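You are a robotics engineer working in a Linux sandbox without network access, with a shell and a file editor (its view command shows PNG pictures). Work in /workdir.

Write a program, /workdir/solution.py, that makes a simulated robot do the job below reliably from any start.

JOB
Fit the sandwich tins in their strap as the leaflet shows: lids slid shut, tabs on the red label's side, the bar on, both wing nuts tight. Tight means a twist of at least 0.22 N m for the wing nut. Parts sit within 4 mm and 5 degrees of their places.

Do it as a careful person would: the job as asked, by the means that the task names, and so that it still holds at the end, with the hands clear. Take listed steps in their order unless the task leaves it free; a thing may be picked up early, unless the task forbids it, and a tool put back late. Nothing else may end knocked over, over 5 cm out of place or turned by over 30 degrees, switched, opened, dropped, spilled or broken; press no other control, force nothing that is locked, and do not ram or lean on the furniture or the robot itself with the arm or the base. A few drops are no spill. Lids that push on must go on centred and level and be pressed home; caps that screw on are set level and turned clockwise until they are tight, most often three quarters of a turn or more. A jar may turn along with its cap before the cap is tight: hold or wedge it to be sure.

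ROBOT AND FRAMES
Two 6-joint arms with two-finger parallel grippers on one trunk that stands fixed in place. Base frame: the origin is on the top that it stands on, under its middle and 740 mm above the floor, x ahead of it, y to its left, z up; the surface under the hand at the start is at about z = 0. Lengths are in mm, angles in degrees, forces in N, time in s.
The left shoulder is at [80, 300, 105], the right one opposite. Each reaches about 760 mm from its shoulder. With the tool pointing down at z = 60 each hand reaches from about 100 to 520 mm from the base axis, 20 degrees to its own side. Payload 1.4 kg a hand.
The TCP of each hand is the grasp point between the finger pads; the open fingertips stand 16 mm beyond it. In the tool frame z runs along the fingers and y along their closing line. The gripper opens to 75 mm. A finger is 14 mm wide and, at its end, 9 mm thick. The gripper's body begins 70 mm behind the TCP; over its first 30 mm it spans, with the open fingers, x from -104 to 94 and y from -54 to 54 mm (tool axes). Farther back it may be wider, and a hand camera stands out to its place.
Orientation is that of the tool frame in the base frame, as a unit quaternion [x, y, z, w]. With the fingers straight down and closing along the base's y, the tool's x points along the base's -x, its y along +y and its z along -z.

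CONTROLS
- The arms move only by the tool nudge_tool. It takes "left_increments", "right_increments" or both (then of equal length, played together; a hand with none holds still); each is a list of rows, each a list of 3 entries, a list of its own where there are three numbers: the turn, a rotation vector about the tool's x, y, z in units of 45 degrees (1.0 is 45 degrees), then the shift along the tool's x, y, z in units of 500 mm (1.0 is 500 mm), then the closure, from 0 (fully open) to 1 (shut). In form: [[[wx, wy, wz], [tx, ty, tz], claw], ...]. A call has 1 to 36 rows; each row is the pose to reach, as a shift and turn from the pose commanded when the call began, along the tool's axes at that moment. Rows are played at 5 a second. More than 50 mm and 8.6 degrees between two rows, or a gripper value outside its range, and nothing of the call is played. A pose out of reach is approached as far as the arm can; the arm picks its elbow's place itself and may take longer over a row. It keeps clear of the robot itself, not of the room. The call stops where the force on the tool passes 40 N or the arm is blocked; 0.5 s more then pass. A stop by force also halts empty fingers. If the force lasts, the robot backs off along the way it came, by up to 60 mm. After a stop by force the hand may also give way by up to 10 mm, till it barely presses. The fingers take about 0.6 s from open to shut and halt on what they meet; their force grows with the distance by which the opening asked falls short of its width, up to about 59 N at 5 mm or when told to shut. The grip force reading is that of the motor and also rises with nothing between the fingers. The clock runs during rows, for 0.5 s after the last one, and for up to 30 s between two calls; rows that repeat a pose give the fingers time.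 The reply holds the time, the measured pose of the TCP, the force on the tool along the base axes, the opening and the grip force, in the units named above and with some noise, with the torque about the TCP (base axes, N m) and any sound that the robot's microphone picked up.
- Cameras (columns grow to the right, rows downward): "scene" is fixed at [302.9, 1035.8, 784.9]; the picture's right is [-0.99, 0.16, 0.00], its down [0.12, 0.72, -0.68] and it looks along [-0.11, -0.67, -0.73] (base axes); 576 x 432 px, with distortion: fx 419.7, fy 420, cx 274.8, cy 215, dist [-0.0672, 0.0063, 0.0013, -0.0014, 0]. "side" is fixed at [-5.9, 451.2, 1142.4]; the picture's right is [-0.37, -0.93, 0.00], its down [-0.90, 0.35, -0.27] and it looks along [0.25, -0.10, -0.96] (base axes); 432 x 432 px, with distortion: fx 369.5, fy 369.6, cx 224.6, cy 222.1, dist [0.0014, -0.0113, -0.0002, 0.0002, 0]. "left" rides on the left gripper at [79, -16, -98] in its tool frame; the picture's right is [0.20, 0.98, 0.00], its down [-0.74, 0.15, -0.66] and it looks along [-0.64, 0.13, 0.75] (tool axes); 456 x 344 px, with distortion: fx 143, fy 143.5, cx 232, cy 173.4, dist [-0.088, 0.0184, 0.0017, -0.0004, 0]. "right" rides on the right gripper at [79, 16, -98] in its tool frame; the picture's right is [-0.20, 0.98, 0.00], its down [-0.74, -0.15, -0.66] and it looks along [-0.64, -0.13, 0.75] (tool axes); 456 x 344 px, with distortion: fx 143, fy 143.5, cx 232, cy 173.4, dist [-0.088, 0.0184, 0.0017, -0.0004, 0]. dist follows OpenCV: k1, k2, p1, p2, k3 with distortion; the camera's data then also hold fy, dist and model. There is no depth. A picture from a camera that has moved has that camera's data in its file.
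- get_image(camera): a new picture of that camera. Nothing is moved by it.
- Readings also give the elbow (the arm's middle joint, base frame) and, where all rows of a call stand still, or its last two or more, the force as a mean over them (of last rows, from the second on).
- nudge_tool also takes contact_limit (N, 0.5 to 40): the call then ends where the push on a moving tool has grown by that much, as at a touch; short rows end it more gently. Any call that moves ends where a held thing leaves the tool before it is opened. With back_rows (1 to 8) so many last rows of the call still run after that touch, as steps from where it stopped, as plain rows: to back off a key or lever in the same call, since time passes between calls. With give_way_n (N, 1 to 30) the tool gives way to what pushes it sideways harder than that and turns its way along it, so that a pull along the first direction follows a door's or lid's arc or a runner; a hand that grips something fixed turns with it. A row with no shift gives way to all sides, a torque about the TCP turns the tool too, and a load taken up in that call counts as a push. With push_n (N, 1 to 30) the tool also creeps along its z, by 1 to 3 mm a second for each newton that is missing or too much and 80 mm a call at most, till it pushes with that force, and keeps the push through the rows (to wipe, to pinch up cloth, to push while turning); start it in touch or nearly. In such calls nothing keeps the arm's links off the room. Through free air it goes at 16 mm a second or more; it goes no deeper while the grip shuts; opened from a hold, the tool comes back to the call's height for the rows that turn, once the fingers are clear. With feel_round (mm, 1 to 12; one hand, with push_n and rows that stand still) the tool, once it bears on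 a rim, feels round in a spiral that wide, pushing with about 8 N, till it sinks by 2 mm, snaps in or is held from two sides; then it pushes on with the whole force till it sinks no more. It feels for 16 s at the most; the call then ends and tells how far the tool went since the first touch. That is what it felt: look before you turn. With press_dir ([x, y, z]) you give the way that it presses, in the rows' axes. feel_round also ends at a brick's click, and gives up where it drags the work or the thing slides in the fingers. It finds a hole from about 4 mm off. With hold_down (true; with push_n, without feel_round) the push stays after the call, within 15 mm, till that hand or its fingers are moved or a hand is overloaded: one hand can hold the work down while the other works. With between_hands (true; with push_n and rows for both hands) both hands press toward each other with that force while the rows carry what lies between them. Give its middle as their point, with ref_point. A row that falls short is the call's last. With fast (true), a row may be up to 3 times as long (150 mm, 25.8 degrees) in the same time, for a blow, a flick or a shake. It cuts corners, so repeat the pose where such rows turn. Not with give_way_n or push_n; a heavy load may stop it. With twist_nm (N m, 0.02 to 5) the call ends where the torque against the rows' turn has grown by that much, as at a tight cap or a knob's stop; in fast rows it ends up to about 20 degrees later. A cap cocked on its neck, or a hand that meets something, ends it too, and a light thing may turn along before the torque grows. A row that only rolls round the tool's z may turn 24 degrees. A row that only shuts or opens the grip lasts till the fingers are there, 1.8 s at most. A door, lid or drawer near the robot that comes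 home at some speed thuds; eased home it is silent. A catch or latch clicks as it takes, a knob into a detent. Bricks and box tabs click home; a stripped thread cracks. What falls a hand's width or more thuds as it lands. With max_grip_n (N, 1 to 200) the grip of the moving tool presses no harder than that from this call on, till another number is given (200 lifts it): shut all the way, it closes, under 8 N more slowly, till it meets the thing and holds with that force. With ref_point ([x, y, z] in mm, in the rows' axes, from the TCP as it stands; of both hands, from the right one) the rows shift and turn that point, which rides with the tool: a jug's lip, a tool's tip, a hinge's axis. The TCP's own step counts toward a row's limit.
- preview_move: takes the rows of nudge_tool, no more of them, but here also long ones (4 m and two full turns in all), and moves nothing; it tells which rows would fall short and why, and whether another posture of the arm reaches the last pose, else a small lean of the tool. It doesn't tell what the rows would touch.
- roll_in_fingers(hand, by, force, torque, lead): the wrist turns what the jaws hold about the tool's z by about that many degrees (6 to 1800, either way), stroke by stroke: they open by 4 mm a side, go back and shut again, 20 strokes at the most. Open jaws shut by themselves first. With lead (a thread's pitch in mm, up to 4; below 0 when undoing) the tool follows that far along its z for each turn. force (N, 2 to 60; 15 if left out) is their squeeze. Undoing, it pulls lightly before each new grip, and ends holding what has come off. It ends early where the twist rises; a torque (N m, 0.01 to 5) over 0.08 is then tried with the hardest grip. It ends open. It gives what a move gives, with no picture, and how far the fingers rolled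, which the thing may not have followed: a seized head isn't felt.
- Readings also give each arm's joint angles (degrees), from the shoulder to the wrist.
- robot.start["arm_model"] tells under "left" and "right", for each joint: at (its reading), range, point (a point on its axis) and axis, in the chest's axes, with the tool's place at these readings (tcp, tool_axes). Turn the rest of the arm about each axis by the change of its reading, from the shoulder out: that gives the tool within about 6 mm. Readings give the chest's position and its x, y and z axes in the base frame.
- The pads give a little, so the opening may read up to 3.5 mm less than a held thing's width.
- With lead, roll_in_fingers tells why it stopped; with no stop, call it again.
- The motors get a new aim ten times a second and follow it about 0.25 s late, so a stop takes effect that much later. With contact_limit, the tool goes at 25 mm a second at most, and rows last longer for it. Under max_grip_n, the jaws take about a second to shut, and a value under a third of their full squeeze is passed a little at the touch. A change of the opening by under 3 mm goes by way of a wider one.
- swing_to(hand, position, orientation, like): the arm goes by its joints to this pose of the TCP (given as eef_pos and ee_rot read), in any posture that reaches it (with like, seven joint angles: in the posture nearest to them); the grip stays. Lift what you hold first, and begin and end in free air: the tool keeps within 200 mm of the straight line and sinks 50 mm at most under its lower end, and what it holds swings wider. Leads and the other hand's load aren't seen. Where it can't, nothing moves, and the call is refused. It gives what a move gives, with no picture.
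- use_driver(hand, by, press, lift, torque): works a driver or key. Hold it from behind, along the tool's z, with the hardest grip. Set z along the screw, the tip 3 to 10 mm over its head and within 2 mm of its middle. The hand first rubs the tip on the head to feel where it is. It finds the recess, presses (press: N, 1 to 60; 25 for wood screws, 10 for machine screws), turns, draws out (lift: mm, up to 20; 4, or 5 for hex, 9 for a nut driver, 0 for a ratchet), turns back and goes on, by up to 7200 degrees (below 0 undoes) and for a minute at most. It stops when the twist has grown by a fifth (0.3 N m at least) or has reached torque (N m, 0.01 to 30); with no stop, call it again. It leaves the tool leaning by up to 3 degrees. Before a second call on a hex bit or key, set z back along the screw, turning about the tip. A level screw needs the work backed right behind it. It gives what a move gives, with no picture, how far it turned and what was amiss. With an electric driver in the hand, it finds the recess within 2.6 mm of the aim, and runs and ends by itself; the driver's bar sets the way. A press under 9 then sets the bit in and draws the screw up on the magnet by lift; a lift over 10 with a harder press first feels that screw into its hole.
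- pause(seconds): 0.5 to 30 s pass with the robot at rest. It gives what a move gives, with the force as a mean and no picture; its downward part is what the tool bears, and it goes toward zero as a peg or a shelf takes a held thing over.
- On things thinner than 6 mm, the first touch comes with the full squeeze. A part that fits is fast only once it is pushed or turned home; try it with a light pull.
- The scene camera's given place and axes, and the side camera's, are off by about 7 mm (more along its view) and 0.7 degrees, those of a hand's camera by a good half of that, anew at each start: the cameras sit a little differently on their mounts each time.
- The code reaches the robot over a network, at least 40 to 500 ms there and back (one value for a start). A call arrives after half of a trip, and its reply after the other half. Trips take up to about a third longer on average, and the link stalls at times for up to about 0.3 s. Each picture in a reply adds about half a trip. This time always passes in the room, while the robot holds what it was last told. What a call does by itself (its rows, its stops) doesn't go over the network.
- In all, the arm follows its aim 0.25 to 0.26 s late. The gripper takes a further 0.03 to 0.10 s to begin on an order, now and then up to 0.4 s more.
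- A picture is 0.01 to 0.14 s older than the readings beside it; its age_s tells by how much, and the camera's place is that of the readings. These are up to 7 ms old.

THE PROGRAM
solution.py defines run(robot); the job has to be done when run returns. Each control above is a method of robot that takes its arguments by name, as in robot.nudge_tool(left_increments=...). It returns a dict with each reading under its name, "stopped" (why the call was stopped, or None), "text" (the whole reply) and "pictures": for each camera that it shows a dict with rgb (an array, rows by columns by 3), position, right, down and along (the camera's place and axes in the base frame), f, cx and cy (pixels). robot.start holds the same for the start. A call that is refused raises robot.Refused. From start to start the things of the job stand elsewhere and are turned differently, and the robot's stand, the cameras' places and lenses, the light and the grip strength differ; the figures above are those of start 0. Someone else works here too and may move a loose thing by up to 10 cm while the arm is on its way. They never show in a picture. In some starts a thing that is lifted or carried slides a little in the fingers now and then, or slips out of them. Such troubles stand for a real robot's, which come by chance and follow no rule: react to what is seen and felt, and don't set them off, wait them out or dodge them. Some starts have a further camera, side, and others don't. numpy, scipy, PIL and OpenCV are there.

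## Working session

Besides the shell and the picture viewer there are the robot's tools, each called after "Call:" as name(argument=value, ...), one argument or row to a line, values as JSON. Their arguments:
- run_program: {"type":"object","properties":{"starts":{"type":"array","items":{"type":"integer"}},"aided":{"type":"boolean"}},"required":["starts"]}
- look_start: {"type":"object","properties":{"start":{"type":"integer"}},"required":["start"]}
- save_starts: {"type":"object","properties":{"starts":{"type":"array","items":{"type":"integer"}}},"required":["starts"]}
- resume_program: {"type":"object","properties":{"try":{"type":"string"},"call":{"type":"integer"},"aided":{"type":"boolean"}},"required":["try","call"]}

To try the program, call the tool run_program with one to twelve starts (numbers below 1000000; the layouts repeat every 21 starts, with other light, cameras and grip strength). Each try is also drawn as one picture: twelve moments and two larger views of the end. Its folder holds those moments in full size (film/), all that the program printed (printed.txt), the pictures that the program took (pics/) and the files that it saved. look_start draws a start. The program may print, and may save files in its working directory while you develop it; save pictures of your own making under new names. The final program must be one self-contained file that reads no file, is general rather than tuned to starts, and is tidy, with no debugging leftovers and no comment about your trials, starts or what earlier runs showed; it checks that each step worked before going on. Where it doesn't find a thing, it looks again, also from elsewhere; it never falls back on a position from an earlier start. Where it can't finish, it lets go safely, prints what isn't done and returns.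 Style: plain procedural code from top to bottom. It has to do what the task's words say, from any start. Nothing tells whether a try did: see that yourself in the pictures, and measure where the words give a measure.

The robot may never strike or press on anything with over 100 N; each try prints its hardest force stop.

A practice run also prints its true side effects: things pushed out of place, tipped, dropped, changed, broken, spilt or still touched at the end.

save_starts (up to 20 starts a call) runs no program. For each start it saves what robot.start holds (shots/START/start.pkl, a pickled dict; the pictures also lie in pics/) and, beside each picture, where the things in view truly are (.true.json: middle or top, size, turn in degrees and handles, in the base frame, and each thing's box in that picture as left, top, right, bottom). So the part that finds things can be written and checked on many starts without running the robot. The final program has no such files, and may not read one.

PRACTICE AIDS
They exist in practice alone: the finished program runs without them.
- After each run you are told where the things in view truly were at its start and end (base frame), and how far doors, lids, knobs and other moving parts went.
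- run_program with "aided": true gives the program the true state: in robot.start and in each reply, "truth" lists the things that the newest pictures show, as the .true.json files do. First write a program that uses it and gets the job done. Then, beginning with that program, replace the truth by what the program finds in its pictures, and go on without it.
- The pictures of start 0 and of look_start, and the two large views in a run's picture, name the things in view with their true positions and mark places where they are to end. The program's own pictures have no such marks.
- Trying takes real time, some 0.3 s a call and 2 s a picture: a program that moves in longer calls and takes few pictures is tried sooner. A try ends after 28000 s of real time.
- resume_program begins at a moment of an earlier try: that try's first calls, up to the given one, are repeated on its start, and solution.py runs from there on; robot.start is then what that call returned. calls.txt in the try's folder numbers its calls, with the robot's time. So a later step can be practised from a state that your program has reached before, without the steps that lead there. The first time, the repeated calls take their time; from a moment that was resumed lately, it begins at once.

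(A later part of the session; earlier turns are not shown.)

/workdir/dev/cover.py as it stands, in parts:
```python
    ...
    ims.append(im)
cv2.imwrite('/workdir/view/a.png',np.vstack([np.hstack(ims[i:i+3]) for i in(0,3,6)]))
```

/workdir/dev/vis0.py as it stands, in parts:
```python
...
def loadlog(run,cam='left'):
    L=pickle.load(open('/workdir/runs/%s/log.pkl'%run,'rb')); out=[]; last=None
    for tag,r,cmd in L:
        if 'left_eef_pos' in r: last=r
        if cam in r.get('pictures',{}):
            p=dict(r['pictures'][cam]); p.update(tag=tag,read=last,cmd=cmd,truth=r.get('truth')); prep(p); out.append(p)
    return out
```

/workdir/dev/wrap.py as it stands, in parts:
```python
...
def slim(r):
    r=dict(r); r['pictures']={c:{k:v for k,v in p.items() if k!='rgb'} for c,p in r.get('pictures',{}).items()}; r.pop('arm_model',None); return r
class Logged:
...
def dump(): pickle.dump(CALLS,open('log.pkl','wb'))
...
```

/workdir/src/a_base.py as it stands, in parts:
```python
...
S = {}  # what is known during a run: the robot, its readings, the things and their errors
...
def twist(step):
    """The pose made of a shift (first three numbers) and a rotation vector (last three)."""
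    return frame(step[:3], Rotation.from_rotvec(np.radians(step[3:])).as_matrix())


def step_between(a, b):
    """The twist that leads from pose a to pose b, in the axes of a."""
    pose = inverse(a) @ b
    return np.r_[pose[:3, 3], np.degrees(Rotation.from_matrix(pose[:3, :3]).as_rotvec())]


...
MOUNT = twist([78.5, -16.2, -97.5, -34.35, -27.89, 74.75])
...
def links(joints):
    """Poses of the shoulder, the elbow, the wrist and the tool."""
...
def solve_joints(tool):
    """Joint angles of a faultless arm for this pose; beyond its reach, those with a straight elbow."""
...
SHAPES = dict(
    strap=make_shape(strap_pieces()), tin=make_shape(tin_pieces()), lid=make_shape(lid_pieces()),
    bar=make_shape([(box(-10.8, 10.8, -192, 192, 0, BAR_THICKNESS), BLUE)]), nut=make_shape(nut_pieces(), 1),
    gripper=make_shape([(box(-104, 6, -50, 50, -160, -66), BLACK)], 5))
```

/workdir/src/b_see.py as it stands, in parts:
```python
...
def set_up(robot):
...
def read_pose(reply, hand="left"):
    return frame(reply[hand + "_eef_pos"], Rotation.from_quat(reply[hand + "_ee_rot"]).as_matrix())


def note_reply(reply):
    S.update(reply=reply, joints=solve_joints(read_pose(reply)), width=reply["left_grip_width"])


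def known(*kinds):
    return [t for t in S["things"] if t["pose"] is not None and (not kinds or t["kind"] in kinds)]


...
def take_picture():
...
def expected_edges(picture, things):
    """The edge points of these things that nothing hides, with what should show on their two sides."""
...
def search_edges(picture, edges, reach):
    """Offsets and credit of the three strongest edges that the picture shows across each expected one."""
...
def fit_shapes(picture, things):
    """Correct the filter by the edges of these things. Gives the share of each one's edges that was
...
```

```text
truly, at the end (base frame, mm): tin strap middle [311.0, 257.0, 39.0], turned -94.0 degrees; sandwich tin middle [202.0, 524.0, 24.0], turned -89.0 degrees; sliding lid middle [229.0, 9.0, 13.0], turned -97.0 degrees; sandwich tin middle [206.0, 663.0, 24.0], turned -116.0 degrees; sliding lid middle [261.0, -144.0, 13.0], turned -95.0 degrees; sandwich tin middle [376.0, 526.0, 24.0], turned -92.0 degrees; sliding lid middle [368.0, 0.0, 13.0], turned -87.0 degrees; sandwich tin middle [432.0, 668.0, 24.0], turned -62.0 degrees; sliding lid middle [450.0, -132.0, 13.0], turned -64.0 degrees; locking bar middle [428.0, 283.0, 18.0], turned -87.0 degrees; wing nut middle [176.0, 392.0, 11.0], turned -83.0 degrees; wing nut middle [134.0, 205.0, 11.0], turned -44.0 degrees; bar rest middle [428.0, 283.0, 7.0], turned -87.0 degrees; tin strap leaflet middle [594.0, 311.0, 133.0], turned -86.0 degrees
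#2 [283.9, -358.9, 189.7]
#28 go [-0.57  2.1  -1.87 -0.31 -0.07  0.11]
#29   fix [-0.06  0.14 -0.64  0.21  0.15 -0.14]
#30   fix [ 0.36 -0.55  0.55 -0.09 -0.02  0.1 ]
#31   fix [ 0.14  0.54  0.63  0.13  0.02 -0.02]
#32   down [ 0.14 -0.42 -0.84  0.13  0.02 -0.02] [0.8, 0.4, 0.8]
#33   down [-0.06  0.35  0.05  0.12  0.02 -0.14] [0.8, 0.2, -0.2]
#34   down [-0.54 -0.48 -1.27  0.16 -0.09  0.09] [-0.6, -0.1, 1.2]
#35   down [ 0.4  -0.65  0.55 -0.43 -0.09  0.12] [0.3, 0.7, 0.6]
#36 go [ 1.27  0.03  1.54 -0.07  0.39 -0.53]
#37   fix [-0.36  0.83  0.   -0.05  0.05 -0.42]
#38   fix [-0.54 -0.26 -0.5  -0.08 -0.08  0.27]
#39   fix [-0.07 -0.07  0.22  0.14 -0.07  0.13]
#40   down [ 0.12  0.37 -0.64  0.13 -0.3   0.01] [0.2, 1.1, 0.0]
#41   down [-0.04  0.33  0.42 -0.1   0.15  0.16] [-1.0, 0.3, -0.8]
#42   down [-0.45 -0.04 -0.93 -0.08  0.15  0.27] [0.5, 0.5, 0.3]
#43   down [ 0.92 -0.16  0.9   0.    0.15  0.03] [1.6, 0.1, -0.1]
#44 go [-1.26  0.58  0.11 -0.36 -0.63 -0.61]
#45   fix [-0.03 -0.13 -0.32  0.   -0.04  0.12]
#46   fix [-0.74  0.41 -0.11 -0.01 -0.03 -0.03]
#47   fix [-0.85  0.22 -0.22  0.   -0.04  0.12]
#48   down [ 2.37 -0.7   0.28  0.25  0.49  0.08] [0.5, -0.3, -0.1]
#49   down [-0.52  0.1  -0.71 -0.1   0.01  0.13] [1.0, 0.4, 0.7]
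#50   down [ 0.71 -0.14  0.46 -0.    0.21  0.13] [1.3, -0.2, -0.3]
#51   down [ 0.03  0.76 -0.01 -0.06 -0.14  0.01] [1.4, -0.4, 0.3]
#52 go [-1.2   0.75 -0.33 -0.38 -0.42  0.16]
#53   fix [ 0.12  0.01  0.35 -0.06  0.07 -0.1 ]
#54   fix [ 0.05 -0.2   0.35  0.25 -0.06 -0.26]
#55   fix [ 0.05 -0.2   0.35  0.25 -0.06 -0.26]
#56   down [ 1.   -0.63 -0.14 -0.03  0.43  0.16] [2.1, -0.6, 1.0]
#57   down [-0.04  0.4  -0.83 -0.12  0.22  0.01] [1.6, 0.5, 1.1]
#58   down [ 0.37 -0.08  0.93 -0.1  -0.04  0.01] [1.6, -0.5, 0.2]
#59   down [-0.26  0.48 -1.01 -0.15 -0.14 -0.1 ] [-0.3, -1.3, -0.2]
#60 go [-0.04 -0.04  2.25  0.36  0.18  0.2 ]
#61   fix [-0.36 -0.3   0.03  0.08 -0.25  0.22]
#62   fix [-0.52 -0.46 -0.05  0.18 -0.26  0.1 ]
#63   fix [-0.03 -0.06 -0.13 -0.14  0.14 -0.09]
#64   down [ 0.33  0.08 -0.93 -0.02  0.35 -0.21] [-0.5, -0.1, -0.1]
#65   down [ 0.61 -0.13  0.33  0.19  0.21 -0.24] [1.8, -0.9, 1.4]
#66   down [-0.55 -0.06  0.3  -0.19 -0.33  0.02] [1.1, 0.5, -0.1]
#67   down [ 0.73 -0.12 -0.83 -0.16  0.02 -0.09] [0.6, 0.1, 0.7]

start 15: the program ran to its end; ended at 94 s after 68 calls; force stops 0; side effects: none; picture: runs/010_start15/film.png
truly, at the start (base frame, mm): tin strap middle [435.0, 190.0, 39.0], turned -136.0 degrees; sandwich tin middle [554.0, 423.0, 24.0], turned -121.0 degrees; sliding lid middle [188.0, 26.0, 13.0], turned -144.0 degrees; sandwich tin middle [652.0, 480.0, 24.0], turned -144.0 degrees; sliding lid middle [116.0, -43.0, 13.0], turned -141.0 degrees; sandwich tin middle [690.0, 261.0, 24.0], turned -137.0 degrees; sliding lid middle [328.0, -80.0, 13.0], turned -137.0 degrees; sandwich tin middle [787.0, 341.0, 24.0], turned -123.0 degrees; sliding lid middle [191.0, -177.0, 13.0], turned -128.0 degrees; locking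 bar middle [496.0, 93.0, 18.0], turned -141.0 degrees; wing nut middle [328.0, 381.0, 11.0], turned -158.0 degrees; wing nut middle [192.0, 142.0, 11.0], turned -119.0 degrees; bar rest middle [496.0, 93.0, 7.0], turned -141.0 degrees; tin strap leaflet middle [576.0, -93.0, 133.0], turned -137.0 degrees
truly, at the end (base frame, mm): tin strap middle [435.0, 190.0, 39.0], turned -136.0 degrees; sandwich tin middle [554.0, 423.0, 24.0], turned -121.0 degrees; sliding lid middle [188.0, 26.0, 13.0], turned -144.0 degrees; sandwich tin middle [652.0, 480.0, 24.0], turned -144.0 degrees; sliding lid middle [116.0, -43.0, 13.0], turned -141.0 degrees; sandwich tin middle [690.0, 261.0, 24.0], turned -137.0 degrees; sliding lid middle [328.0, -80.0, 13.0], turned -137.0 degrees; sandwich tin middle [787.0, 341.0, 24.0], turned -123.0 degrees; sliding lid middle [191.0, -177.0, 13.0], turned -128.0 degrees; locking bar middle [496.0, 93.0, 18.0], turned -141.0 degrees; wing nut middle [328.0, 381.0, 11.0], turned -158.0 degrees; wing nut middle [192.0, 142.0, 11.0], turned -119.0 degrees; bar rest middle [496.0, 93.0, 7.0], turned -141.0 degrees; tin strap leaflet middle [576.0, -93.0, 133.0], turned -137.0 degrees
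#2 [283.0, -359.0, 189.5]
#28 go [-0.55  0.05 -1.39 -0.17  0.07  0.37]
#29   fix [ 0.73 -0.49  0.34 -0.11 -0.07  0.11]
#30   fix [ 0.1  -0.43  0.47  0.08  0.1  -0.14]
#31   fix [-0.57  0.23 -0.18 -0.01 -0.11 -0.25]
#32   down [ 0.16 -0.21  0.37  0.08  0.1  -0.25] [1.1, -1.0, 1.3]
#33   down [ 0.21  0.02 -0.12  0.13  0.2   0.11] [0.4, -1.2, 0.4]
#34   down [-0.42 -0.06 -0.1  -0.11 -0.07  0.11] [0.9, 0.0, 0.8]
#35   down [-0.16  0.1  -0.51 -0.11 -0.07  0.11] [0.5, -0.2, 0.6]
#36 go [-0.41  0.19 -0.91 -0.14 -0.28 -0.35]
#37   fix [ 0.36  0.86 -0.03  0.06 -0.12 -0.1 ]
#38   fix [ 0.33 -0.23  0.52  0.22 -0.06  0.11]
#39   fix [-0.59 -1.01  0.44 -0.06  0.17  0.17]
#40   down [ 0.38 -0.3  -0.9  -0.01  0.28  0.12] [-0.7, 0.0, 0.7]
#41   down [ 0.31  0.65  1.27 -0.05 -0.07 -0.1 ] [-1.9, 1.1, -0.7]
#42   down [ 0.43  0.35 -1.07 -0.04 -0.08  0.01] [-0.2, -0.1, 0.6]
#43   down [-0.27 -0.09 -0.94  0.06 -0.12  0.01] [0.2, -0.3, -0.3]
#44 go [-0.93 -0.8   2.1   0.41  0.34  0.41]
#45   fix [ 0.31  0.21 -0.15 -0.19 -0.17 -0.18]
#46   fix [ 0.1   0.4  -0.01 -0.05 -0.1  -0.18]
#47   fix [ 0.12  0.12 -0.03 -0.04 -0.11 -0.04]
#48   down [ 0.47  0.04 -0.69  0.   -0.01 -0.04] [0.8, -0.7, 0.9]
#49   down [ 0.6  -0.28  0.08  0.   -0.01 -0.04] [1.4, -0.9, 0.7]
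#50   down [-0.57  0.53 -0.61 -0.01  0.   -0.18] [0.5, 0.5, 1.3]
#51   down [-0.47 -0.39  0.54  0.06  0.1   0.18] [-0.3, 0.8, 0.2]
#52 go [-0.59  0.79  1.05 -0.38 -0.03  0.3 ]
#53   fix [ 0.07  0.31 -0.09 -0.31 -0.27 -0.05]
#54   fix [ 0.29 -0.2   0.08  0.03 -0.05 -0.21]
#55   fix [ 0.26 -0.2  -0.01  0.03 -0.05 -0.21]
#56   down [-0.15  0.24 -1.58  0.06  0.41  0.01] [0.3, -0.1, 1.0]
#57   down [-0.15  0.04  0.37  0.28 -0.05 -0.  ] [0.6, 0.0, 0.3]
#58   down [ 0.29 -0.84 -0.71  0.2   0.19  0.23] [0.0, 0.3, 0.2]
#59   down [-0.23 -0.62  1.13  0.18 -0.16  0.13] [-0.4, -0.4, 0.9]
#60 go [ 0.23  0.26  0.44  0.2  -0.37  0.35]
#61   fix [-0.62  0.4  -0.46 -0.26  0.11 -0.23]
#62   fix [-0.   -0.19 -0.36 -0.26  0.11  0.02]
#63   fix [ 0.11  0.75  1.03  0.12 -0.04 -0.35]
#64   down [ 0.35 -0.02 -1.46  0.01 -0.06  0.02] [0.5, 0.5, 0.9]
#65   down [-0.36 -0.37  0.04  0.01 -0.06 -0.12] [0.5, -0.3, 0.2]
#66   down [ 0.19  0.35  0.34 -0.01  0.05 -0.12] [0.2, -0.1, 0.1]
#67   down [ 0.58 -0.24 -0.26 -0.01  0.05  0.13] [0.4, -0.1, 0.5]

start 19: the program ran to its end; ended at 75 s after 68 calls; force stops 0; side effects: none; picture: runs/010_start19/film.png
truly, at the start (base frame, mm): tin strap middle [293.0, 263.0, 39.0], turned -91.0 degrees; sandwich tin middle [212.0, 542.0, 24.0], turned -88.0 degrees; sliding lid middle [233.0, 1.0, 13.0], turned -102.0 degrees; sandwich tin middle [218.0, 675.0, 24.0], turned -116.0 degrees; sliding lid middle [212.0, -135.0, 13.0], turned -88.0 degrees; sandwich tin middle [344.0, 534.0, 24.0], turned -69.0 degrees; sliding lid middle [475.0, 8.0, 13.0], turned -92.0 degrees; sandwich tin middle [384.0, 649.0, 24.0], turned -59.0 degrees; sliding lid middle [494.0, -105.0, 13.0], turned -93.0 degrees; locking bar middle [404.0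, 270.0, 18.0], turned -93.0 degrees; wing nut middle [173.0, 453.0, 11.0], turned -120.0 degrees; wing nut middle [146.0, 209.0, 11.0], turned -65.0 degrees; bar rest middle [404.0, 270.0, 7.0], turned -93.0 degrees; tin strap leaflet middle [581.0, 297.0, 133.0], turned -92.0 degrees
truly, at the end (base frame, mm): tin strap middle [293.0, 263.0, 39.0], turned -91.0 degrees; sandwich tin middle [212.0, 542.0, 24.0], turned -88.0 degrees; sliding lid middle [233.0, 1.0, 13.0], turned -102.0 degrees; sandwich tin middle [218.0, 675.0, 24.0], turned -116.0 degrees; sliding lid middle [212.0, -135.0, 13.0], turned -88.0 degrees; sandwich tin middle [344.0, 534.0, 24.0], turned -69.0 degrees; sliding lid middle [475.0, 8.0, 13.0], turned -92.0 degrees; sandwich tin middle [384.0, 649.0, 24.0], turned -59.0 degrees; sliding lid middle [494.0, -105.0, 13.0], turned -93.0 degrees; locking bar middle [404.0, 270.0, 18.0], turned -93.0 degrees; wing nut middle [173.0, 453.0, 11.0], turned -120.0 degrees; wing nut middle [146.0, 209.0, 11.0], turned -65.0 degrees; bar rest middle [404.0, 270.0, 7.0], turned -93.0 degrees; tin strap leaflet middle [581.0, 297.0, 133.0], turned -92.0 degrees
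#2 [283.3, -360.9, 189.3]
#28 go [ 0.47  0.36 -1.43 -0.6   0.43  0.29]
#29   fix [-0.5  -0.22 -0.38 -0.12 -0.24  0.01]
#30   fix [ 0.15  0.43  0.4   0.38 -0.19 -0.11]
#31   fix [-0.78 -0.34  0.74  0.06 -0.07  0.  ]
#32   down [ 0.81  0.08 -0.76  0.18  0.25 -0.1 ] [1.0, -0.4, 0.6]
#33   down [ 0.44 -0.34  0.86  0.03  0.19 -0.1 ] [0.4, -0.7, 1.0]
#34   down [-0.33  0.02 -0.89 -0.05 -0.03 -0.1 ] [0.0, -0.2, -0.1]
#35   down [-0.18 -0.21  0.1  -0.05 -0.03 -0.1 ] [0.7, 0.1, 0.2]
#36 go [-0.16  0.63  1.55  0.14 -0.05  0.74]
#37   fix [-1.32 -0.73  0.1   0.12 -0.33  0.04]
#38   fix [-0.09 -0.84 -0.85  0.02 -0.01 -0.31]
#39   fix [ 0.8   0.51  0.35 -0.11  0.08 -0.3 ]
#40   down [-0.07  0.65 -1.24 -0.11  0.22 -0.06] [-0.2, -0.7, 0.2]
#41   down [ 0.55 -0.22  0.49 -0.07  0.11  0.17] [0.7, 1.0, 0.7]
#42   down [ 0.29 -0.68 -0.43  0.08  0.03  0.27] [0.2, 0.1, 0.6]
#43   down [-0.71  0.02 -0.32 -0.05 -0.13 -0.07] [0.0, -1.1, 0.4]
#44 go [-0.47 -0.09  1.57 -0.   -0.71 -0.36]
#45   fix [-0.36  0.07 -0.13  0.21 -0.05 -0.03]
#46   fix [ 0.13  0.58  0.16  0.21 -0.05 -0.03]
#47   fix [ 0.63  0.48 -0.36 -0.26  0.33  0.35]
#48   down [ 0.84 -0.39 -1.   -0.08  0.52  0.46] [0.5, 1.4, 1.2]
#49   down [ 0.06  0.15 -0.15 -0.04 -0.09 -0.02] [-0.4, 0.0, 1.4]
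#50   down [ 0.41 -0.21 -0.17  0.1  -0.02 -0.02] [0.7, -0.5, 0.7]
#51   down [-0.04  0.33  0.16  0.1  -0.02 -0.02] [1.3, -0.8, 1.8]
#52 go [-1.35 -1.66  1.83  0.12 -0.3  -0.23]
#53   fix [-1.23  0.24  0.08  0.05 -0.14 -0.37]
#54   fix [-0.89  0.18 -0.08 -0.08 -0.22 -0.11]
#55   fix [ 0.28  0.57 -0.33 -0.08 -0.23  0.04]
#56   down [ 2.54  0.19 -0.12 -0.25  0.84  0.17] [0.6, -0.8, 1.4]
#57   down [ 0.07  0.35 -0.32 -0.25  0.22  0.18] [0.7, 0.0, 1.0]
#58   down [ 0.13 -0.11  0.03  0.05  0.09  0.05] [-0.3, -1.3, 0.1]
#59   down [-0.04  0.05 -0.13  0.   -0.   -0.1 ] [0.7, -0.1, -0.3]
#60 go [-0.18  0.01  0.1  -0.12 -0.6   0.25]
#61   fix [-0.96  0.63  0.33  0.08 -0.3  -0.  ]
#62   fix [ 0.06 -0.37  0.28  0.13  0.28 -0.22]
#63   fix [ 0.1  -0.28 -0.02  0.02  0.31 -0.22]
#64   down [ 0.93 -0.82 -0.45  0.2   0.5   0.  ] [0.4, 0.1, 1.5]
#65   down [-0.48  0.68 -0.08 -0.09 -0.49 -0.11] [0.6, 0.4, -0.1]
#66   down [ 0.88 -0.67 -1.05  0.12 -0.2   0.14] [0.8, 0.4, 1.1]
#67   down [-0.3   0.33  0.91 -0.12  0.23  0.15] [-1.3, 0.5, -1.2]

start 20: the program ran to its end; ended at 82 s after 68 calls; force stops 0; side effects: none; picture: runs/010_start20/film.png
truly, at the start (base frame, mm): tin strap middle [291.0, 279.0, 39.0], turned -91.0 degrees; sandwich tin middle [260.0, 537.0, 24.0], turned -76.0 degrees; sliding lid middle [213.0, 5.0, 13.0], turned -90.0 degrees; sandwich tin middle [242.0, 658.0, 24.0], turned -88.0 degrees; sliding lid middle [222.0, -122.0, 13.0], turned -120.0 degrees; sandwich tin middle [426.0, 542.0, 24.0], turned -90.0 degrees; sliding lid middle [390.0, 21.0, 13.0], turned -109.0 degrees; sandwich tin middle [389.0, 661.0, 24.0], turned -60.0 degrees; sliding lid middle [416.0, -120.0, 13.0], turned -78.0 degrees; locking bar middle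 [403.0, 275.0, 18.0], turned -97.0 degrees; wing nut middle [182.0, 353.0, 11.0], turned -133.0 degrees; wing nut middle [126.0, 101.0, 11.0], turned -66.0 degrees; bar rest middle [403.0, 275.0, 7.0], turned -97.0 degrees; tin strap leaflet middle [611.0, 356.0, 133.0], turned -85.0 degrees
truly, at the end (base frame, mm): tin strap middle [291.0, 279.0, 39.0], turned -91.0 degrees; sandwich tin middle [260.0, 537.0, 24.0], turned -76.0 degrees; sliding lid middle [213.0, 5.0, 13.0], turned -90.0 degrees; sandwich tin middle [242.0, 658.0, 24.0], turned -88.0 degrees; sliding lid middle [222.0, -122.0, 13.0], turned -120.0 degrees; sandwich tin middle [426.0, 542.0, 24.0], turned -90.0 degrees; sliding lid middle [390.0, 21.0, 13.0], turned -109.0 degrees; sandwich tin middle [389.0, 661.0, 24.0], turned -60.0 degrees; sliding lid middle [416.0, -120.0, 13.0], turned -78.0 degrees; locking bar middle [403.0, 275.0, 18.0], turned -97.0 degrees; wing nut middle [182.0, 353.0, 11.0], turned -133.0 degrees; wing nut middle [126.0, 101.0, 11.0], turned -66.0 degrees; bar rest middle [403.0, 275.0, 7.0], turned -97.0 degrees; tin strap leaflet middle [611.0, 356.0, 133.0], turned -85.0 degrees
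#2 [285.5, -359.0, 191.9]
#28 go [-0.71  3.54  2.   -0.29  0.01  0.4 ]
#29   fix [-0.19  0.49 -0.17 -0.17  0.1   0.04]
#30   fix [-0.44 -0.38 -0.04 -0.17  0.1  -0.08]
#31   fix [ 1.   -0.26 -0.39  0.23 -0.11 -0.43]
#32   down [ 0.6  -1.26  0.05  0.27  0.01 -0.1 ] [0.2, 0.2, 2.0]
#33   down [-0.47 -0.82 -0.54  0.27  0.01 -0.1 ] [-0.1, -0.2, 0.4]
#34   down [-0.16 -0.05  0.23 -0.11 -0.15 -0.19] [0.7, 0.6, 0.9]
#35   down [-0.43 -0.51 -0.44  0.02 -0.17  0.27] [0.0, -0.7, 0.3]
#36 go [ 0.04  2.08  1.45 -0.41  0.16  0.5 ]
#37   fix [-0.49 -0.24  0.07  0.03  0.05  0.24]
#38   fix [-0.09  0.12 -1.04  0.04 -0.42  0.14]
#39   fix [-0.49 -0.24  0.07 -0.01  0.02 -0.22]
#40   down [ 1.01  0.08  0.6  -0.14  0.14 -0.32] [0.3, -0.4, 1.0]
#41   down [-0.6  -0.31 -1.13 -0.02  0.02 -0.33] [-0.3, -0.7, 1.0]
#42   down [ 1.28 -0.97  1.24 -0.11  0.15  0.02] [-0.3, 0.8, -0.4]
#43   down [-0.35  0.06 -0.18 -0.1   0.03  0.02] [0.4, -0.8, -0.3]
#44 go [-3.52 -0.   -1.32  0.59 -0.29 -0.06]
#45   fix [ 2.01 -0.39  0.31  0.16  0.09  0.08]
#46   fix [-0.59 -0.65 -0.26  0.15 -0.14  0.09]
#47   fix [ 0.44  0.26  0.91 -0.07  0.32 -0.01]
#48   down [ 0.64  0.24  0.87 -0.17  0.33  0.11] [1.8, -0.5, 1.0]
#49   down [ 1.07  0.36 -0.04 -0.08 -0.13  0.11] [1.5, -1.0, 0.3]
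#50   down [ 0.08  0.27 -0.86 -0.08 -0.26  0.12] [2.0, -0.2, 0.6]
#51   down [-0.    1.07 -1.08 -0.12 -0.26 -0.22] [0.0, 0.2, 0.7]
#52 go [-0.31 -3.01  0.6   0.2  -0.12 -0.12]
#53   fix [-0.32  0.11  0.5   0.08  0.01 -0.23]
#54   fix [-0.13  0.88 -0.43  0.12  0.24  0.11]
#55   fix [ 0.59  0.59 -0.01 -0.    0.13  0.12]
#56   down [-0.46 -0.48  0.01  0.    0.02  0.35] [-0.3, -0.4, -0.4]
#57   down [-0.45 -0.38  0.01 -0.13 -0.09  0.13] [1.9, 0.6, 1.3]
#58   down [-0.46  1.52 -0.49 -0.14  0.02 -0.1 ] [0.6, 0.5, -0.4]
#59   down [-0.2  -0.13 -0.72 -0.12  0.14  0.01] [1.1, -0.3, 1.7]
#60 go [-1.51 -2.36  3.22  0.19 -0.34 -0.02]
#61   fix [ 1.52 -0.65  0.24 -0.05  0.12 -0.13]
#62   fix [ 0.19  0.12 -0.01 -0.05  0.   -0.36]
#63   fix [-0.04  1.11 -0.32 -0.05  0.01 -0.02]
#64   down [ 0.11  0.18 -1.71 -0.05  0.12  0.09] [0.3, 0.1, 0.7]
#65   down [ 1.06  1.17  1.73 -0.05  0.35  0.09] [1.4, -0.5, 0.2]
#66   down [-0.55 -0.22 -1.17  0.08 -0.34  0.21] [0.1, -0.8, -0.1]
#67   down [ 0.09  0.11 -0.11  0.08 -0.22  0.21] [0.4, -0.2, 0.9]
```

```bash
cd /workdir/dev; cat > lib.py <<'E'
import sys,pickle,time,glob,os,json
for f in sorted(glob.glob('/workdir/src/[a-z]_*.py')): exec(compile(open(f).read(),f,'exec'))
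np.set_printoptions(precision=2,suppress=True,linewidth=200)
def load(run):
    C=pickle.load(open('/workdir/runs/%s/log.pkl'%run,'rb'))
    return C
def rgb(run,i,cam='left'): return cv2.imread('/workdir/runs/%s/pics/%03d_%s.png'%(run,i,cam))[...,::-1].copy()
class Fake:
    def __init__(s,C,run): s.C=C; s.run=run; s.start=C[0][2]; s.i=0
    def get_image(s,camera):
        r=s.C[s.i][2]; return dict(r,pictures={camera:dict(r['pictures'][camera],rgb=rgb(s.run,s.i,camera))})
def picture_at(C,run,i):
    S['robot']=Fake(C,run); S['robot'].i=i
    S['width']=[c[2]['left_grip_width'] for c in C[:i] if 'left_grip_width' in c[2]][-1]
    return take_picture()
def mont(ims,cols,out='a'):
    h=max(i.shape[0] for i in ims); w=max(i.shape[1] for i in ims)
    ims=[cv2.copyMakeBorder(i,0,h-i.shape[0],0,w-i.shape[1],0) for i in ims]
    while len(ims)%cols: ims.append(np.zeros_like(ims[0]))
    cv2.imwrite('/workdir/view/'+out+'.png',np.vstack([np.hstack(ims[r:r+cols]) for r in range(0,len(ims),cols)]))
def draw(pic,things=None,sc=2,name=None,crop=None):
    im=cv2.resize(np.ascontiguousarray(pic['rgb'][...,::-1]),None,fx=sc,fy=sc,interpolation=cv2.INTER_CUBIC)
    things=known(*SHAPES) if things is None else things
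    if things:
        S['joints']=pic['joints']; E=expected_edges(pic,things)
        if len(E['owner']):
            pl,cr=search_edges(pic,E,3); ok=(cr*np.exp(-.5*(pl/.7)**2)).sum(1)>.1
            for u,o in zip(E['pixels'],ok): cv2.circle(im,tuple(int(x*16) for x in (u+.5)*sc-.5),5*sc,(0,255,0) if o else (0,0,255),-1,cv2.LINE_AA,4)
    if crop: im=im[crop[1]*sc:crop[3]*sc,crop[0]*sc:crop[2]*sc]
    im=np.ascontiguousarray(im[::-1,::-1])
    if name is not None: cv2.putText(im,str(name),(4,16),0,.5,(255,0,255),1)
    return im
E
cat > t2.py <<'E'
from lib import *
D=[]
for run in sorted(os.path.basename(d) for d in glob.glob('../runs/010_*')):
    C=load(run); cmd=read_pose(C[0][2]); read=solve_joints(cmd); qc=read
    for name,kw,r,st in C[1:]:
        if name!='nudge_tool' or 'left_increments' not in kw: continue
        row=kw['left_increments'][-1]; cmd=cmd@twist(np.r_[np.array(row[1])*500,np.array(row[0])*45])
        q=solve_joints(cmd); new=solve_joints(read_pose(r)); D.append([q-read,q-new,q-qc,new-read]); read=new; qc=q
D=np.array(D); pickle.dump(D,open('resp.pkl','wb'))
ims=[]
for j in range(6):
    im=np.full((300,420,3),255,np.uint8); cv2.line(im,(210,0),(210,300),(200,200,200)); cv2.line(im,(0,150),(420,150),(200,200,200)); cv2.line(im,(60,300),(360,0),(200,200,200))
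    for u,e in D[:,:2,j]: cv2.circle(im,(int(210+np.clip(u,-1.35,1.35)*150),int(150-e*150)),1,(0,0,200),-1)
    ims.append(im); u,e=D[:,0,j],D[:,1,j]
    print(j,[(round(e[(u>a)&(u<b)].mean(),2),round(e[(u>a)&(u<b)].std(),2)) for a,b in((-99,-3),(-3,-.7),(-.7,-.3),(-.3,0),(0,.3),(.3,.7),(.7,3),(3,99)) if ((u>a)&(u<b)).any()])
mont(ims,3)
E
OMP_NUM_THREADS=1 python3 t2.py | sed 's/np.float64//g'; ls ../runs/010_start0/pics | head -30 | tr '\n' ' '
```

```text
0 [((-0.05), (0.21)), ((-0.26), (0.2)), ((-0.14), (0.19)), ((-0.03), (0.13)), ((0.06), (0.13)), ((0.13), (0.14)), ((0.15), (0.13)), ((-0.01), (0.22))]
1 [((-0.18), (0.21)), ((-0.3), (0.3)), ((-0.18), (0.2)), ((-0.1), (0.13)), ((0.06), (0.16)), ((0.16), (0.16)), ((0.21), (0.19)), ((0.07), (0.25))]
2 [((-0.01), (0.39)), ((-0.1), (0.33)), ((-0.15), (0.21)), ((-0.03), (0.2)), ((0.1), (0.21)), ((0.16), (0.28)), ((0.21), (0.24)), ((0.16), (0.35))]
3 [((-0.32), (0.25)), ((-0.35), (0.19)), ((-0.23), (0.2)), ((-0.1), (0.14)), ((0.04), (0.14)), ((0.11), (0.24)), ((0.18), (0.2)), ((0.21), (0.26))]
4 [((-0.26), (0.17)), ((-0.23), (0.16)), ((-0.08), (0.12)), ((0.11), (0.12)), ((0.15), (0.19)), ((0.23), (0.18))]
5 [((-0.27), (0.18)), ((-0.28), (0.32)), ((-0.2), (0.24)), ((-0.08), (0.14)), ((0.1), (0.15)), ((0.29), (0.23)), ((0.43), (0.26)), ((0.36), (0.19))]
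000_left.json 000_left.png 000_right.json 000_right.png 000_scene.json 000_scene.png 000_side.json 000_side.png 001_left.json 001_left.png 006_left.json 006_left.png 008_left.json 008_left.png 010_left.json 010_left.png 013_left.json 013_left.png 015_left.json 015_left.png 018_left.json 018_left.png 020_left.json 020_left.png 023_left.json 023_left.png 025_left.json 025_left.png 027_left.json 027_left.png 
```

View /workdir/view/a.png

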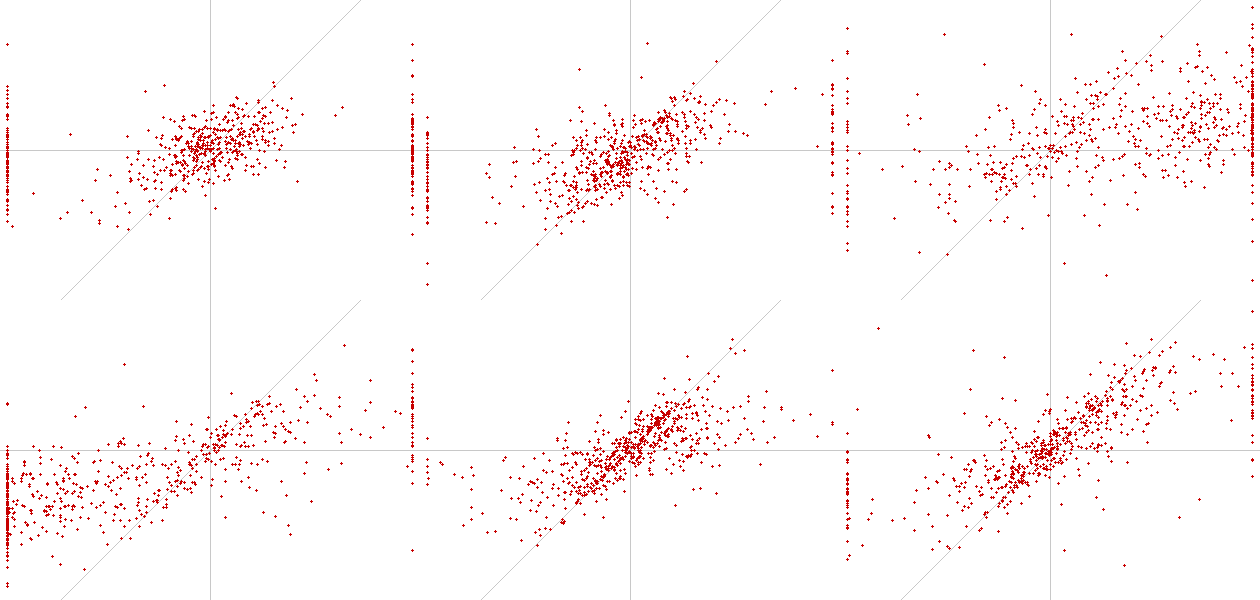

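```bash
cd /workdir/dev; cat > t3.py <<'E'
from lib import *
runs=[]
for run in sorted(os.path.basename(d) for d in glob.glob('../runs/010_*')):
    C=load(run); cmd=read_pose(C[0][2]); L=[(solve_joints(cmd),)*2]
    for name,kw,r,st in C[1:]:
        if name!='nudge_tool' or 'left_increments' not in kw: continue
        row=kw['left_increments'][-1]; cmd=cmd@twist(np.r_[np.array(row[1])*500,np.array(row[0])*45])
        L.append((solve_joints(cmd),solve_joints(read_pose(r))))
    runs.append(L)
F=np.array([.1,.17,.12,.27,.24,.34])
def test(fs,w,gain):
    f=F*fs; E=[]
    for L in runs:
        way=np.zeros(6); b=np.zeros(6); last=L[0][1]
        for k,(c,r) in enumerate(L[1:]):
            # target t with t+f*way(t)+b=c
            t=c-b
            t=last+(c-b-f*way-last)/(1+f/w); nw=np.clip(way+(t-last)/w,-1,1); t=c-b-f*nw
            way=nw; b=b+gain*(t-r); 
            if k>=14: E.append(step_between(links(t)[3],links(r)[3]))
            last=r if gain==1 else t+gain*(r-t)
    E=np.array(E).reshape(-1,8,6); return np.sqrt((E[:,:,:3]**2).mean((0,2))),np.sqrt((E**2).mean((0,1)))
for fs,w,g in[(0,1,1),(0,1,.6),(0,1,.3),(1,.25,.6),(1,.25,.3),(1,.25,.15),(1,.1,.3),(1,.5,.3),(1.3,.25,.3),(.7,.25,.3),(1,.5,.5),(1,1,.3)]: print(fs,w,g,*test(fs,w,g))
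E
OMP_NUM_THREADS=1 python3 t3.py
```

```text
Traceback (most recent call last):
  File "/workdir/dev/t3.py", line 23, in <module>
    for fs,w,g in[(0,1,1),(0,1,.6),(0,1,.3),(1,.25,.6),(1,.25,.3),(1,.25,.15),(1,.1,.3),(1,.5,.3),(1.3,.25,.3),(.7,.25,.3),(1,.5,.5),(1,1,.3)]: print(fs,w,g,*test(fs,w,g))
                                                                                                                                                              ~~~~^^^^^^^^
  File "/workdir/dev/t3.py", line 22, in test
    E=np.array(E).reshape(-1,8,6); return np.sqrt((E[:,:,:3]**2).mean((0,2))),np.sqrt((E**2).mean((0,1)))
ValueError: cannot reshape array of size 2808 into shape (8,6)
```

```bash
cd /workdir/dev; sed -i 's/if k>=14:/if k>=len(L)-41:/' t3.py; OMP_NUM_THREADS=1 python3 t3.py
```

```text
0 1 1 [1.35 0.55 0.57 0.5  0.87 0.57 0.6  0.56] [0.81 0.66 0.76 0.16 0.21 0.21]
0 1 0.6 [1.26 0.64 0.56 0.53 0.84 0.62 0.56 0.52] [0.8  0.66 0.72 0.18 0.22 0.23]
0 1 0.3 [1.16 0.82 0.61 0.52 0.73 0.68 0.63 0.56] [0.82 0.68 0.71 0.19 0.23 0.25]
1 0.25 0.6 [1.08 0.52 0.52 0.47 0.63 0.5  0.52 0.49] [0.65 0.6  0.61 0.14 0.17 0.17]
1 0.25 0.3 [1.   0.63 0.55 0.46 0.61 0.53 0.52 0.48] [0.65 0.61 0.6  0.14 0.17 0.19]
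1 0.25 0.15 [0.95 0.69 0.61 0.51 0.59 0.56 0.54 0.51] [0.65 0.64 0.62 0.15 0.17 0.2 ]
1 0.1 0.3 [1.   0.58 0.53 0.45 0.57 0.51 0.51 0.49] [0.63 0.58 0.59 0.13 0.16 0.16]
1 0.5 0.3 [1.02 0.68 0.59 0.49 0.65 0.58 0.56 0.49] [0.68 0.65 0.63 0.16 0.18 0.22]
1.3 0.25 0.3 [1.11 0.72 0.61 0.49 0.67 0.57 0.54 0.49] [0.71 0.67 0.65 0.17 0.19 0.23]
0.7 0.25 0.3 [0.96 0.6  0.52 0.45 0.57 0.53 0.52 0.48] [0.63 0.58 0.59 0.14 0.16 0.17]
1 0.5 0.5 [1.08 0.58 0.54 0.48 0.67 0.55 0.53 0.48] [0.68 0.63 0.62 0.15 0.18 0.2 ]
1 1 0.3 [1.08 0.74 0.64 0.54 0.68 0.64 0.62 0.52] [0.75 0.69 0.66 0.18 0.2  0.25]
```

```bash
cd /workdir/dev; cat > t4.py <<'E'
from lib import *
run=sys.argv[1]; C=load(run); set_up(Fake(C,run)); ims=[]
for i,c in enumerate(C):
    if c[0]=='get_image':
        p=picture_at(C,run,i)
        if len(ims)<3:
            t=time.time(); print(fit_shapes(p,[S['hand']]),step_between(MOUNT,S['camera']['pose']),time.time()-t)
        ims.append(draw(p,[S['hand']] if len(ims)<3 else [],1,i))
mont(ims[1:13],3)
E
OMP_NUM_THREADS=1 python3 t4.py 010_start13
```

```text
[np.float64(0.7624835945222479)] [-0.99 -4.43  0.32  0.12  0.02  0.14] 0.14617681503295898[ WARN:0@1.040] global loadsave.cpp:275 findDecoder imread_('/workdir/runs/010_start13/pics/005_left.png'): can't open/read file: check file path/integrity
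Traceback (most recent call last):
  File "/workdir/dev/t4.py", line 5, in <module>
    p=picture_at(C,run,i)
  File "/workdir/dev/lib.py", line 15, in picture_at
    return take_picture()
  File "/workdir/src/b_see.py", line 90, in take_picture
    picture = dict(S["robot"].get_image(camera="left")["pictures"]["left"])
                   ~~~~~~~~~~~~~~~~~~~~^^^^^^^^^^^^^^^
  File "/workdir/dev/lib.py", line 11, in get_image
    r=s.C[s.i][2]; return dict(r,pictures={camera:dict(r['pictures'][camera],rgb=rgb(s.run,s.i,camera))})
                                                                                 ~~~^^^^^^^^^^^^^^^^^^
  File "/workdir/dev/lib.py", line 7, in rgb
    def rgb(run,i,cam='left'): return cv2.imread('/workdir/runs/%s/pics/%03d_%s.png'%(run,i,cam))[...,::-1].copy()
                                      ~~~~~~~~~~~~~~~~~~~~~~~~~~~~~~~~~~~~~~~~~~~~~~~~~~~~~~~~~~~^^^^^^^^^^
TypeError: 'NoneType' object is not subscriptable
```

View /workdir/view/a.png

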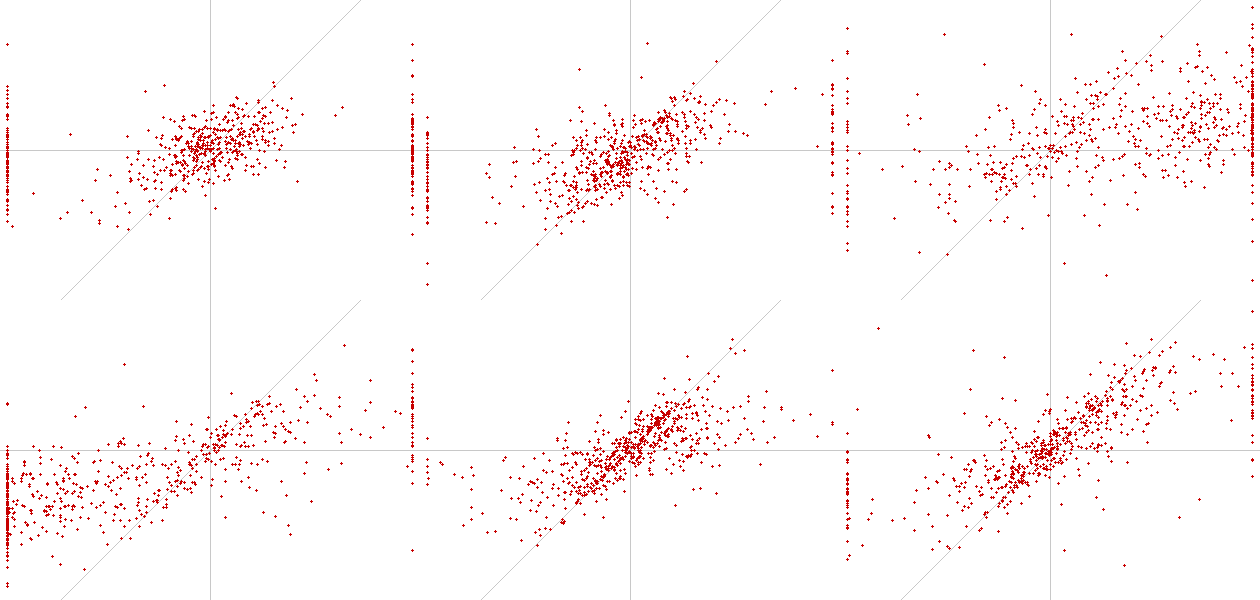

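```bash
cd /workdir/dev; python3 - <<'E'
s=open('lib.py').read()
s=s.replace("""def rgb(run,i,cam='left'): return cv2.imread('/workdir/runs/%s/pics/%03d_%s.png'%(run,i,cam))[...,::-1].copy()""",
"""def rgb(C,run,i,cam='left'):
    fs=sorted(glob.glob('/workdir/runs/%s/pics/*_%s.png'%(run,cam)),key=lambda f:int(os.path.basename(f).split('_')[0]))
    idx=[k for k,c in enumerate(C) if c[0]=='get_image' and c[1]['camera']==cam]
    return cv2.imread(fs[len(fs)-len(idx)+idx.index(i)])[...,::-1].copy()""").replace("rgb(s.run,s.i,camera)","rgb(s.C,s.run,s.i,camera)")
open('lib.py','w').write(s)
E
ls ../runs/010_start13/pics/*left.png | wc -l; OMP_NUM_THREADS=1 python3 t4.py 010_start13
```

```text
15
[np.float64(0.7624835945222479)] [-0.99 -4.43  0.32  0.12  0.02  0.14] 0.1383533477783203
[np.float64(0.7462461756807891)] [-0.99 -4.44  0.38  0.14  0.03  0.18] 0.13089895248413086
[np.float64(0.7609019191104828)] [-1.02 -4.47  0.33  0.14  0.05  0.17] 0.13226008415222168
```

View /workdir/view/a.png

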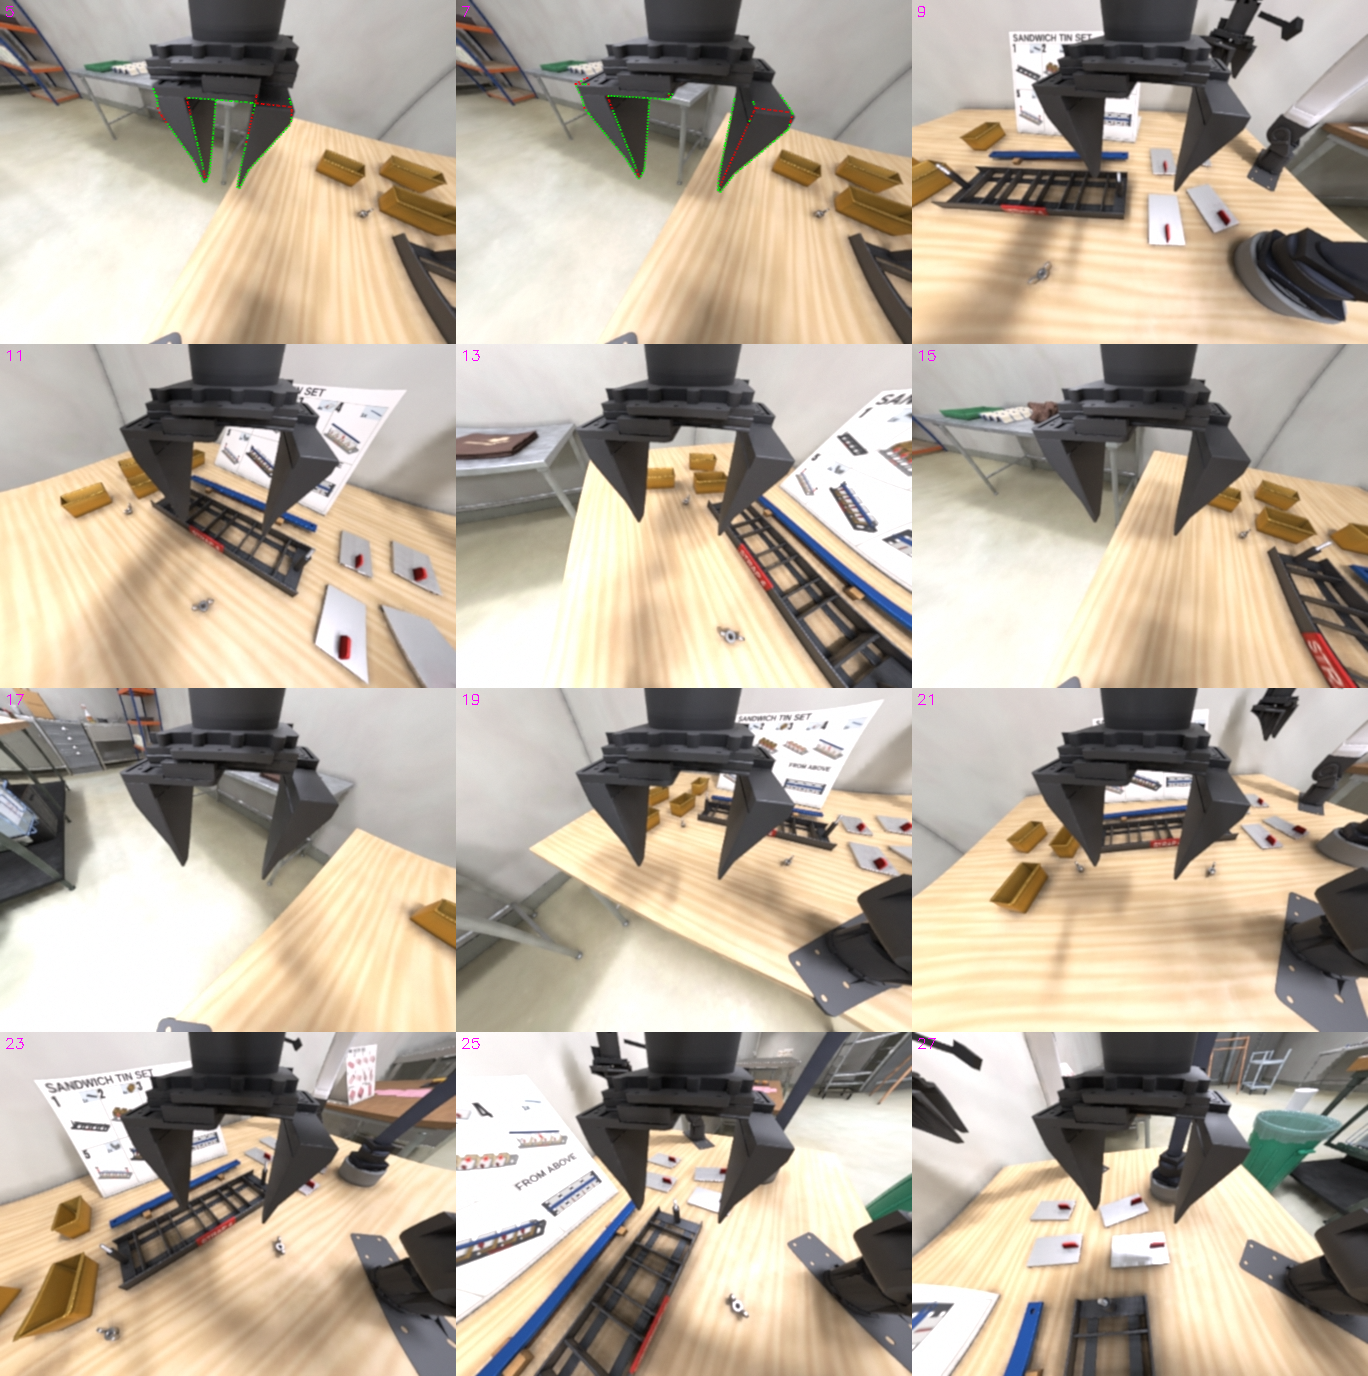

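```bash
cd /workdir/dev; cat > t5.py <<'E'
from lib import *
ims=[]
for run in sorted(os.path.basename(d) for d in glob.glob('../runs/010_*')):
    C=load(run); idx=[i for i,c in enumerate(C) if c[0]=='get_image'][3:13]
    A=np.array([cv2.GaussianBlur(rgb(C,run,i).astype(np.float32),(0,0),.7) for i in idx]); L=np.log(A+8)
    u=(L[...,0]-L[...,1]); v=(L[...,2]-L[...,1])
    hand=np.median(u[:,310:340,200:250]),np.median(v[:,310:340,200:250])
    wood=np.median(u[:,:120]),np.median(v[:,:120]),np.median(A[:,:120,:,1])
    print(run,np.array(hand),np.array(wood))
    H=np.histogram2d(v[:,:200].ravel(),u[:,:200].ravel(),(220,300),((-1.4,.8),(-1.2,1.8)))[0]
    im=cv2.applyColorMap(np.uint8(np.log1p(H)/np.log1p(H.max())*255),cv2.COLORMAP_JET); cv2.line(im,(120,0),(120,220),(255,255,255)); cv2.line(im,(0,140),(300,140),(255,255,255)); ims.append(im)
    ims.append(cv2.resize(A[1][::-1,::-1,::-1].astype(np.uint8),(300,220),interpolation=cv2.INTER_AREA))
mont(ims,6)
E
OMP_NUM_THREADS=1 python3 t5.py
```

```text
010_start0 [-0.04 -0.01] [  0.07  -0.19 165.23]
010_start10 [-0.02 -0.02] [  0.09  -0.2  159.86]
010_start11 [-0.04  0.03] [  0.09  -0.18 137.72]
010_start12 [-0.01 -0.02] [  0.1  -0.2 156.9]
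010_start13 [0.01 0.04] [  0.08  -0.16 208.73]
010_start14 [-0.09  0.03] [  0.02  -0.16 156.18]
010_start15 [-0.07  0.06] [  0.05  -0.13 181.47]
010_start19 [-0.06  0.02] [  0.04  -0.15 160.64]
010_start20 [0.01 0.  ] [  0.13  -0.2  151.45]
010_start3 [-0.01 -0.03] [  0.1   -0.22 143.1 ]
010_start6 [ 0.03 -0.04] [  0.13  -0.23 142.97]
010_start9 [-0.07  0.02] [  0.05  -0.16 163.97]
```

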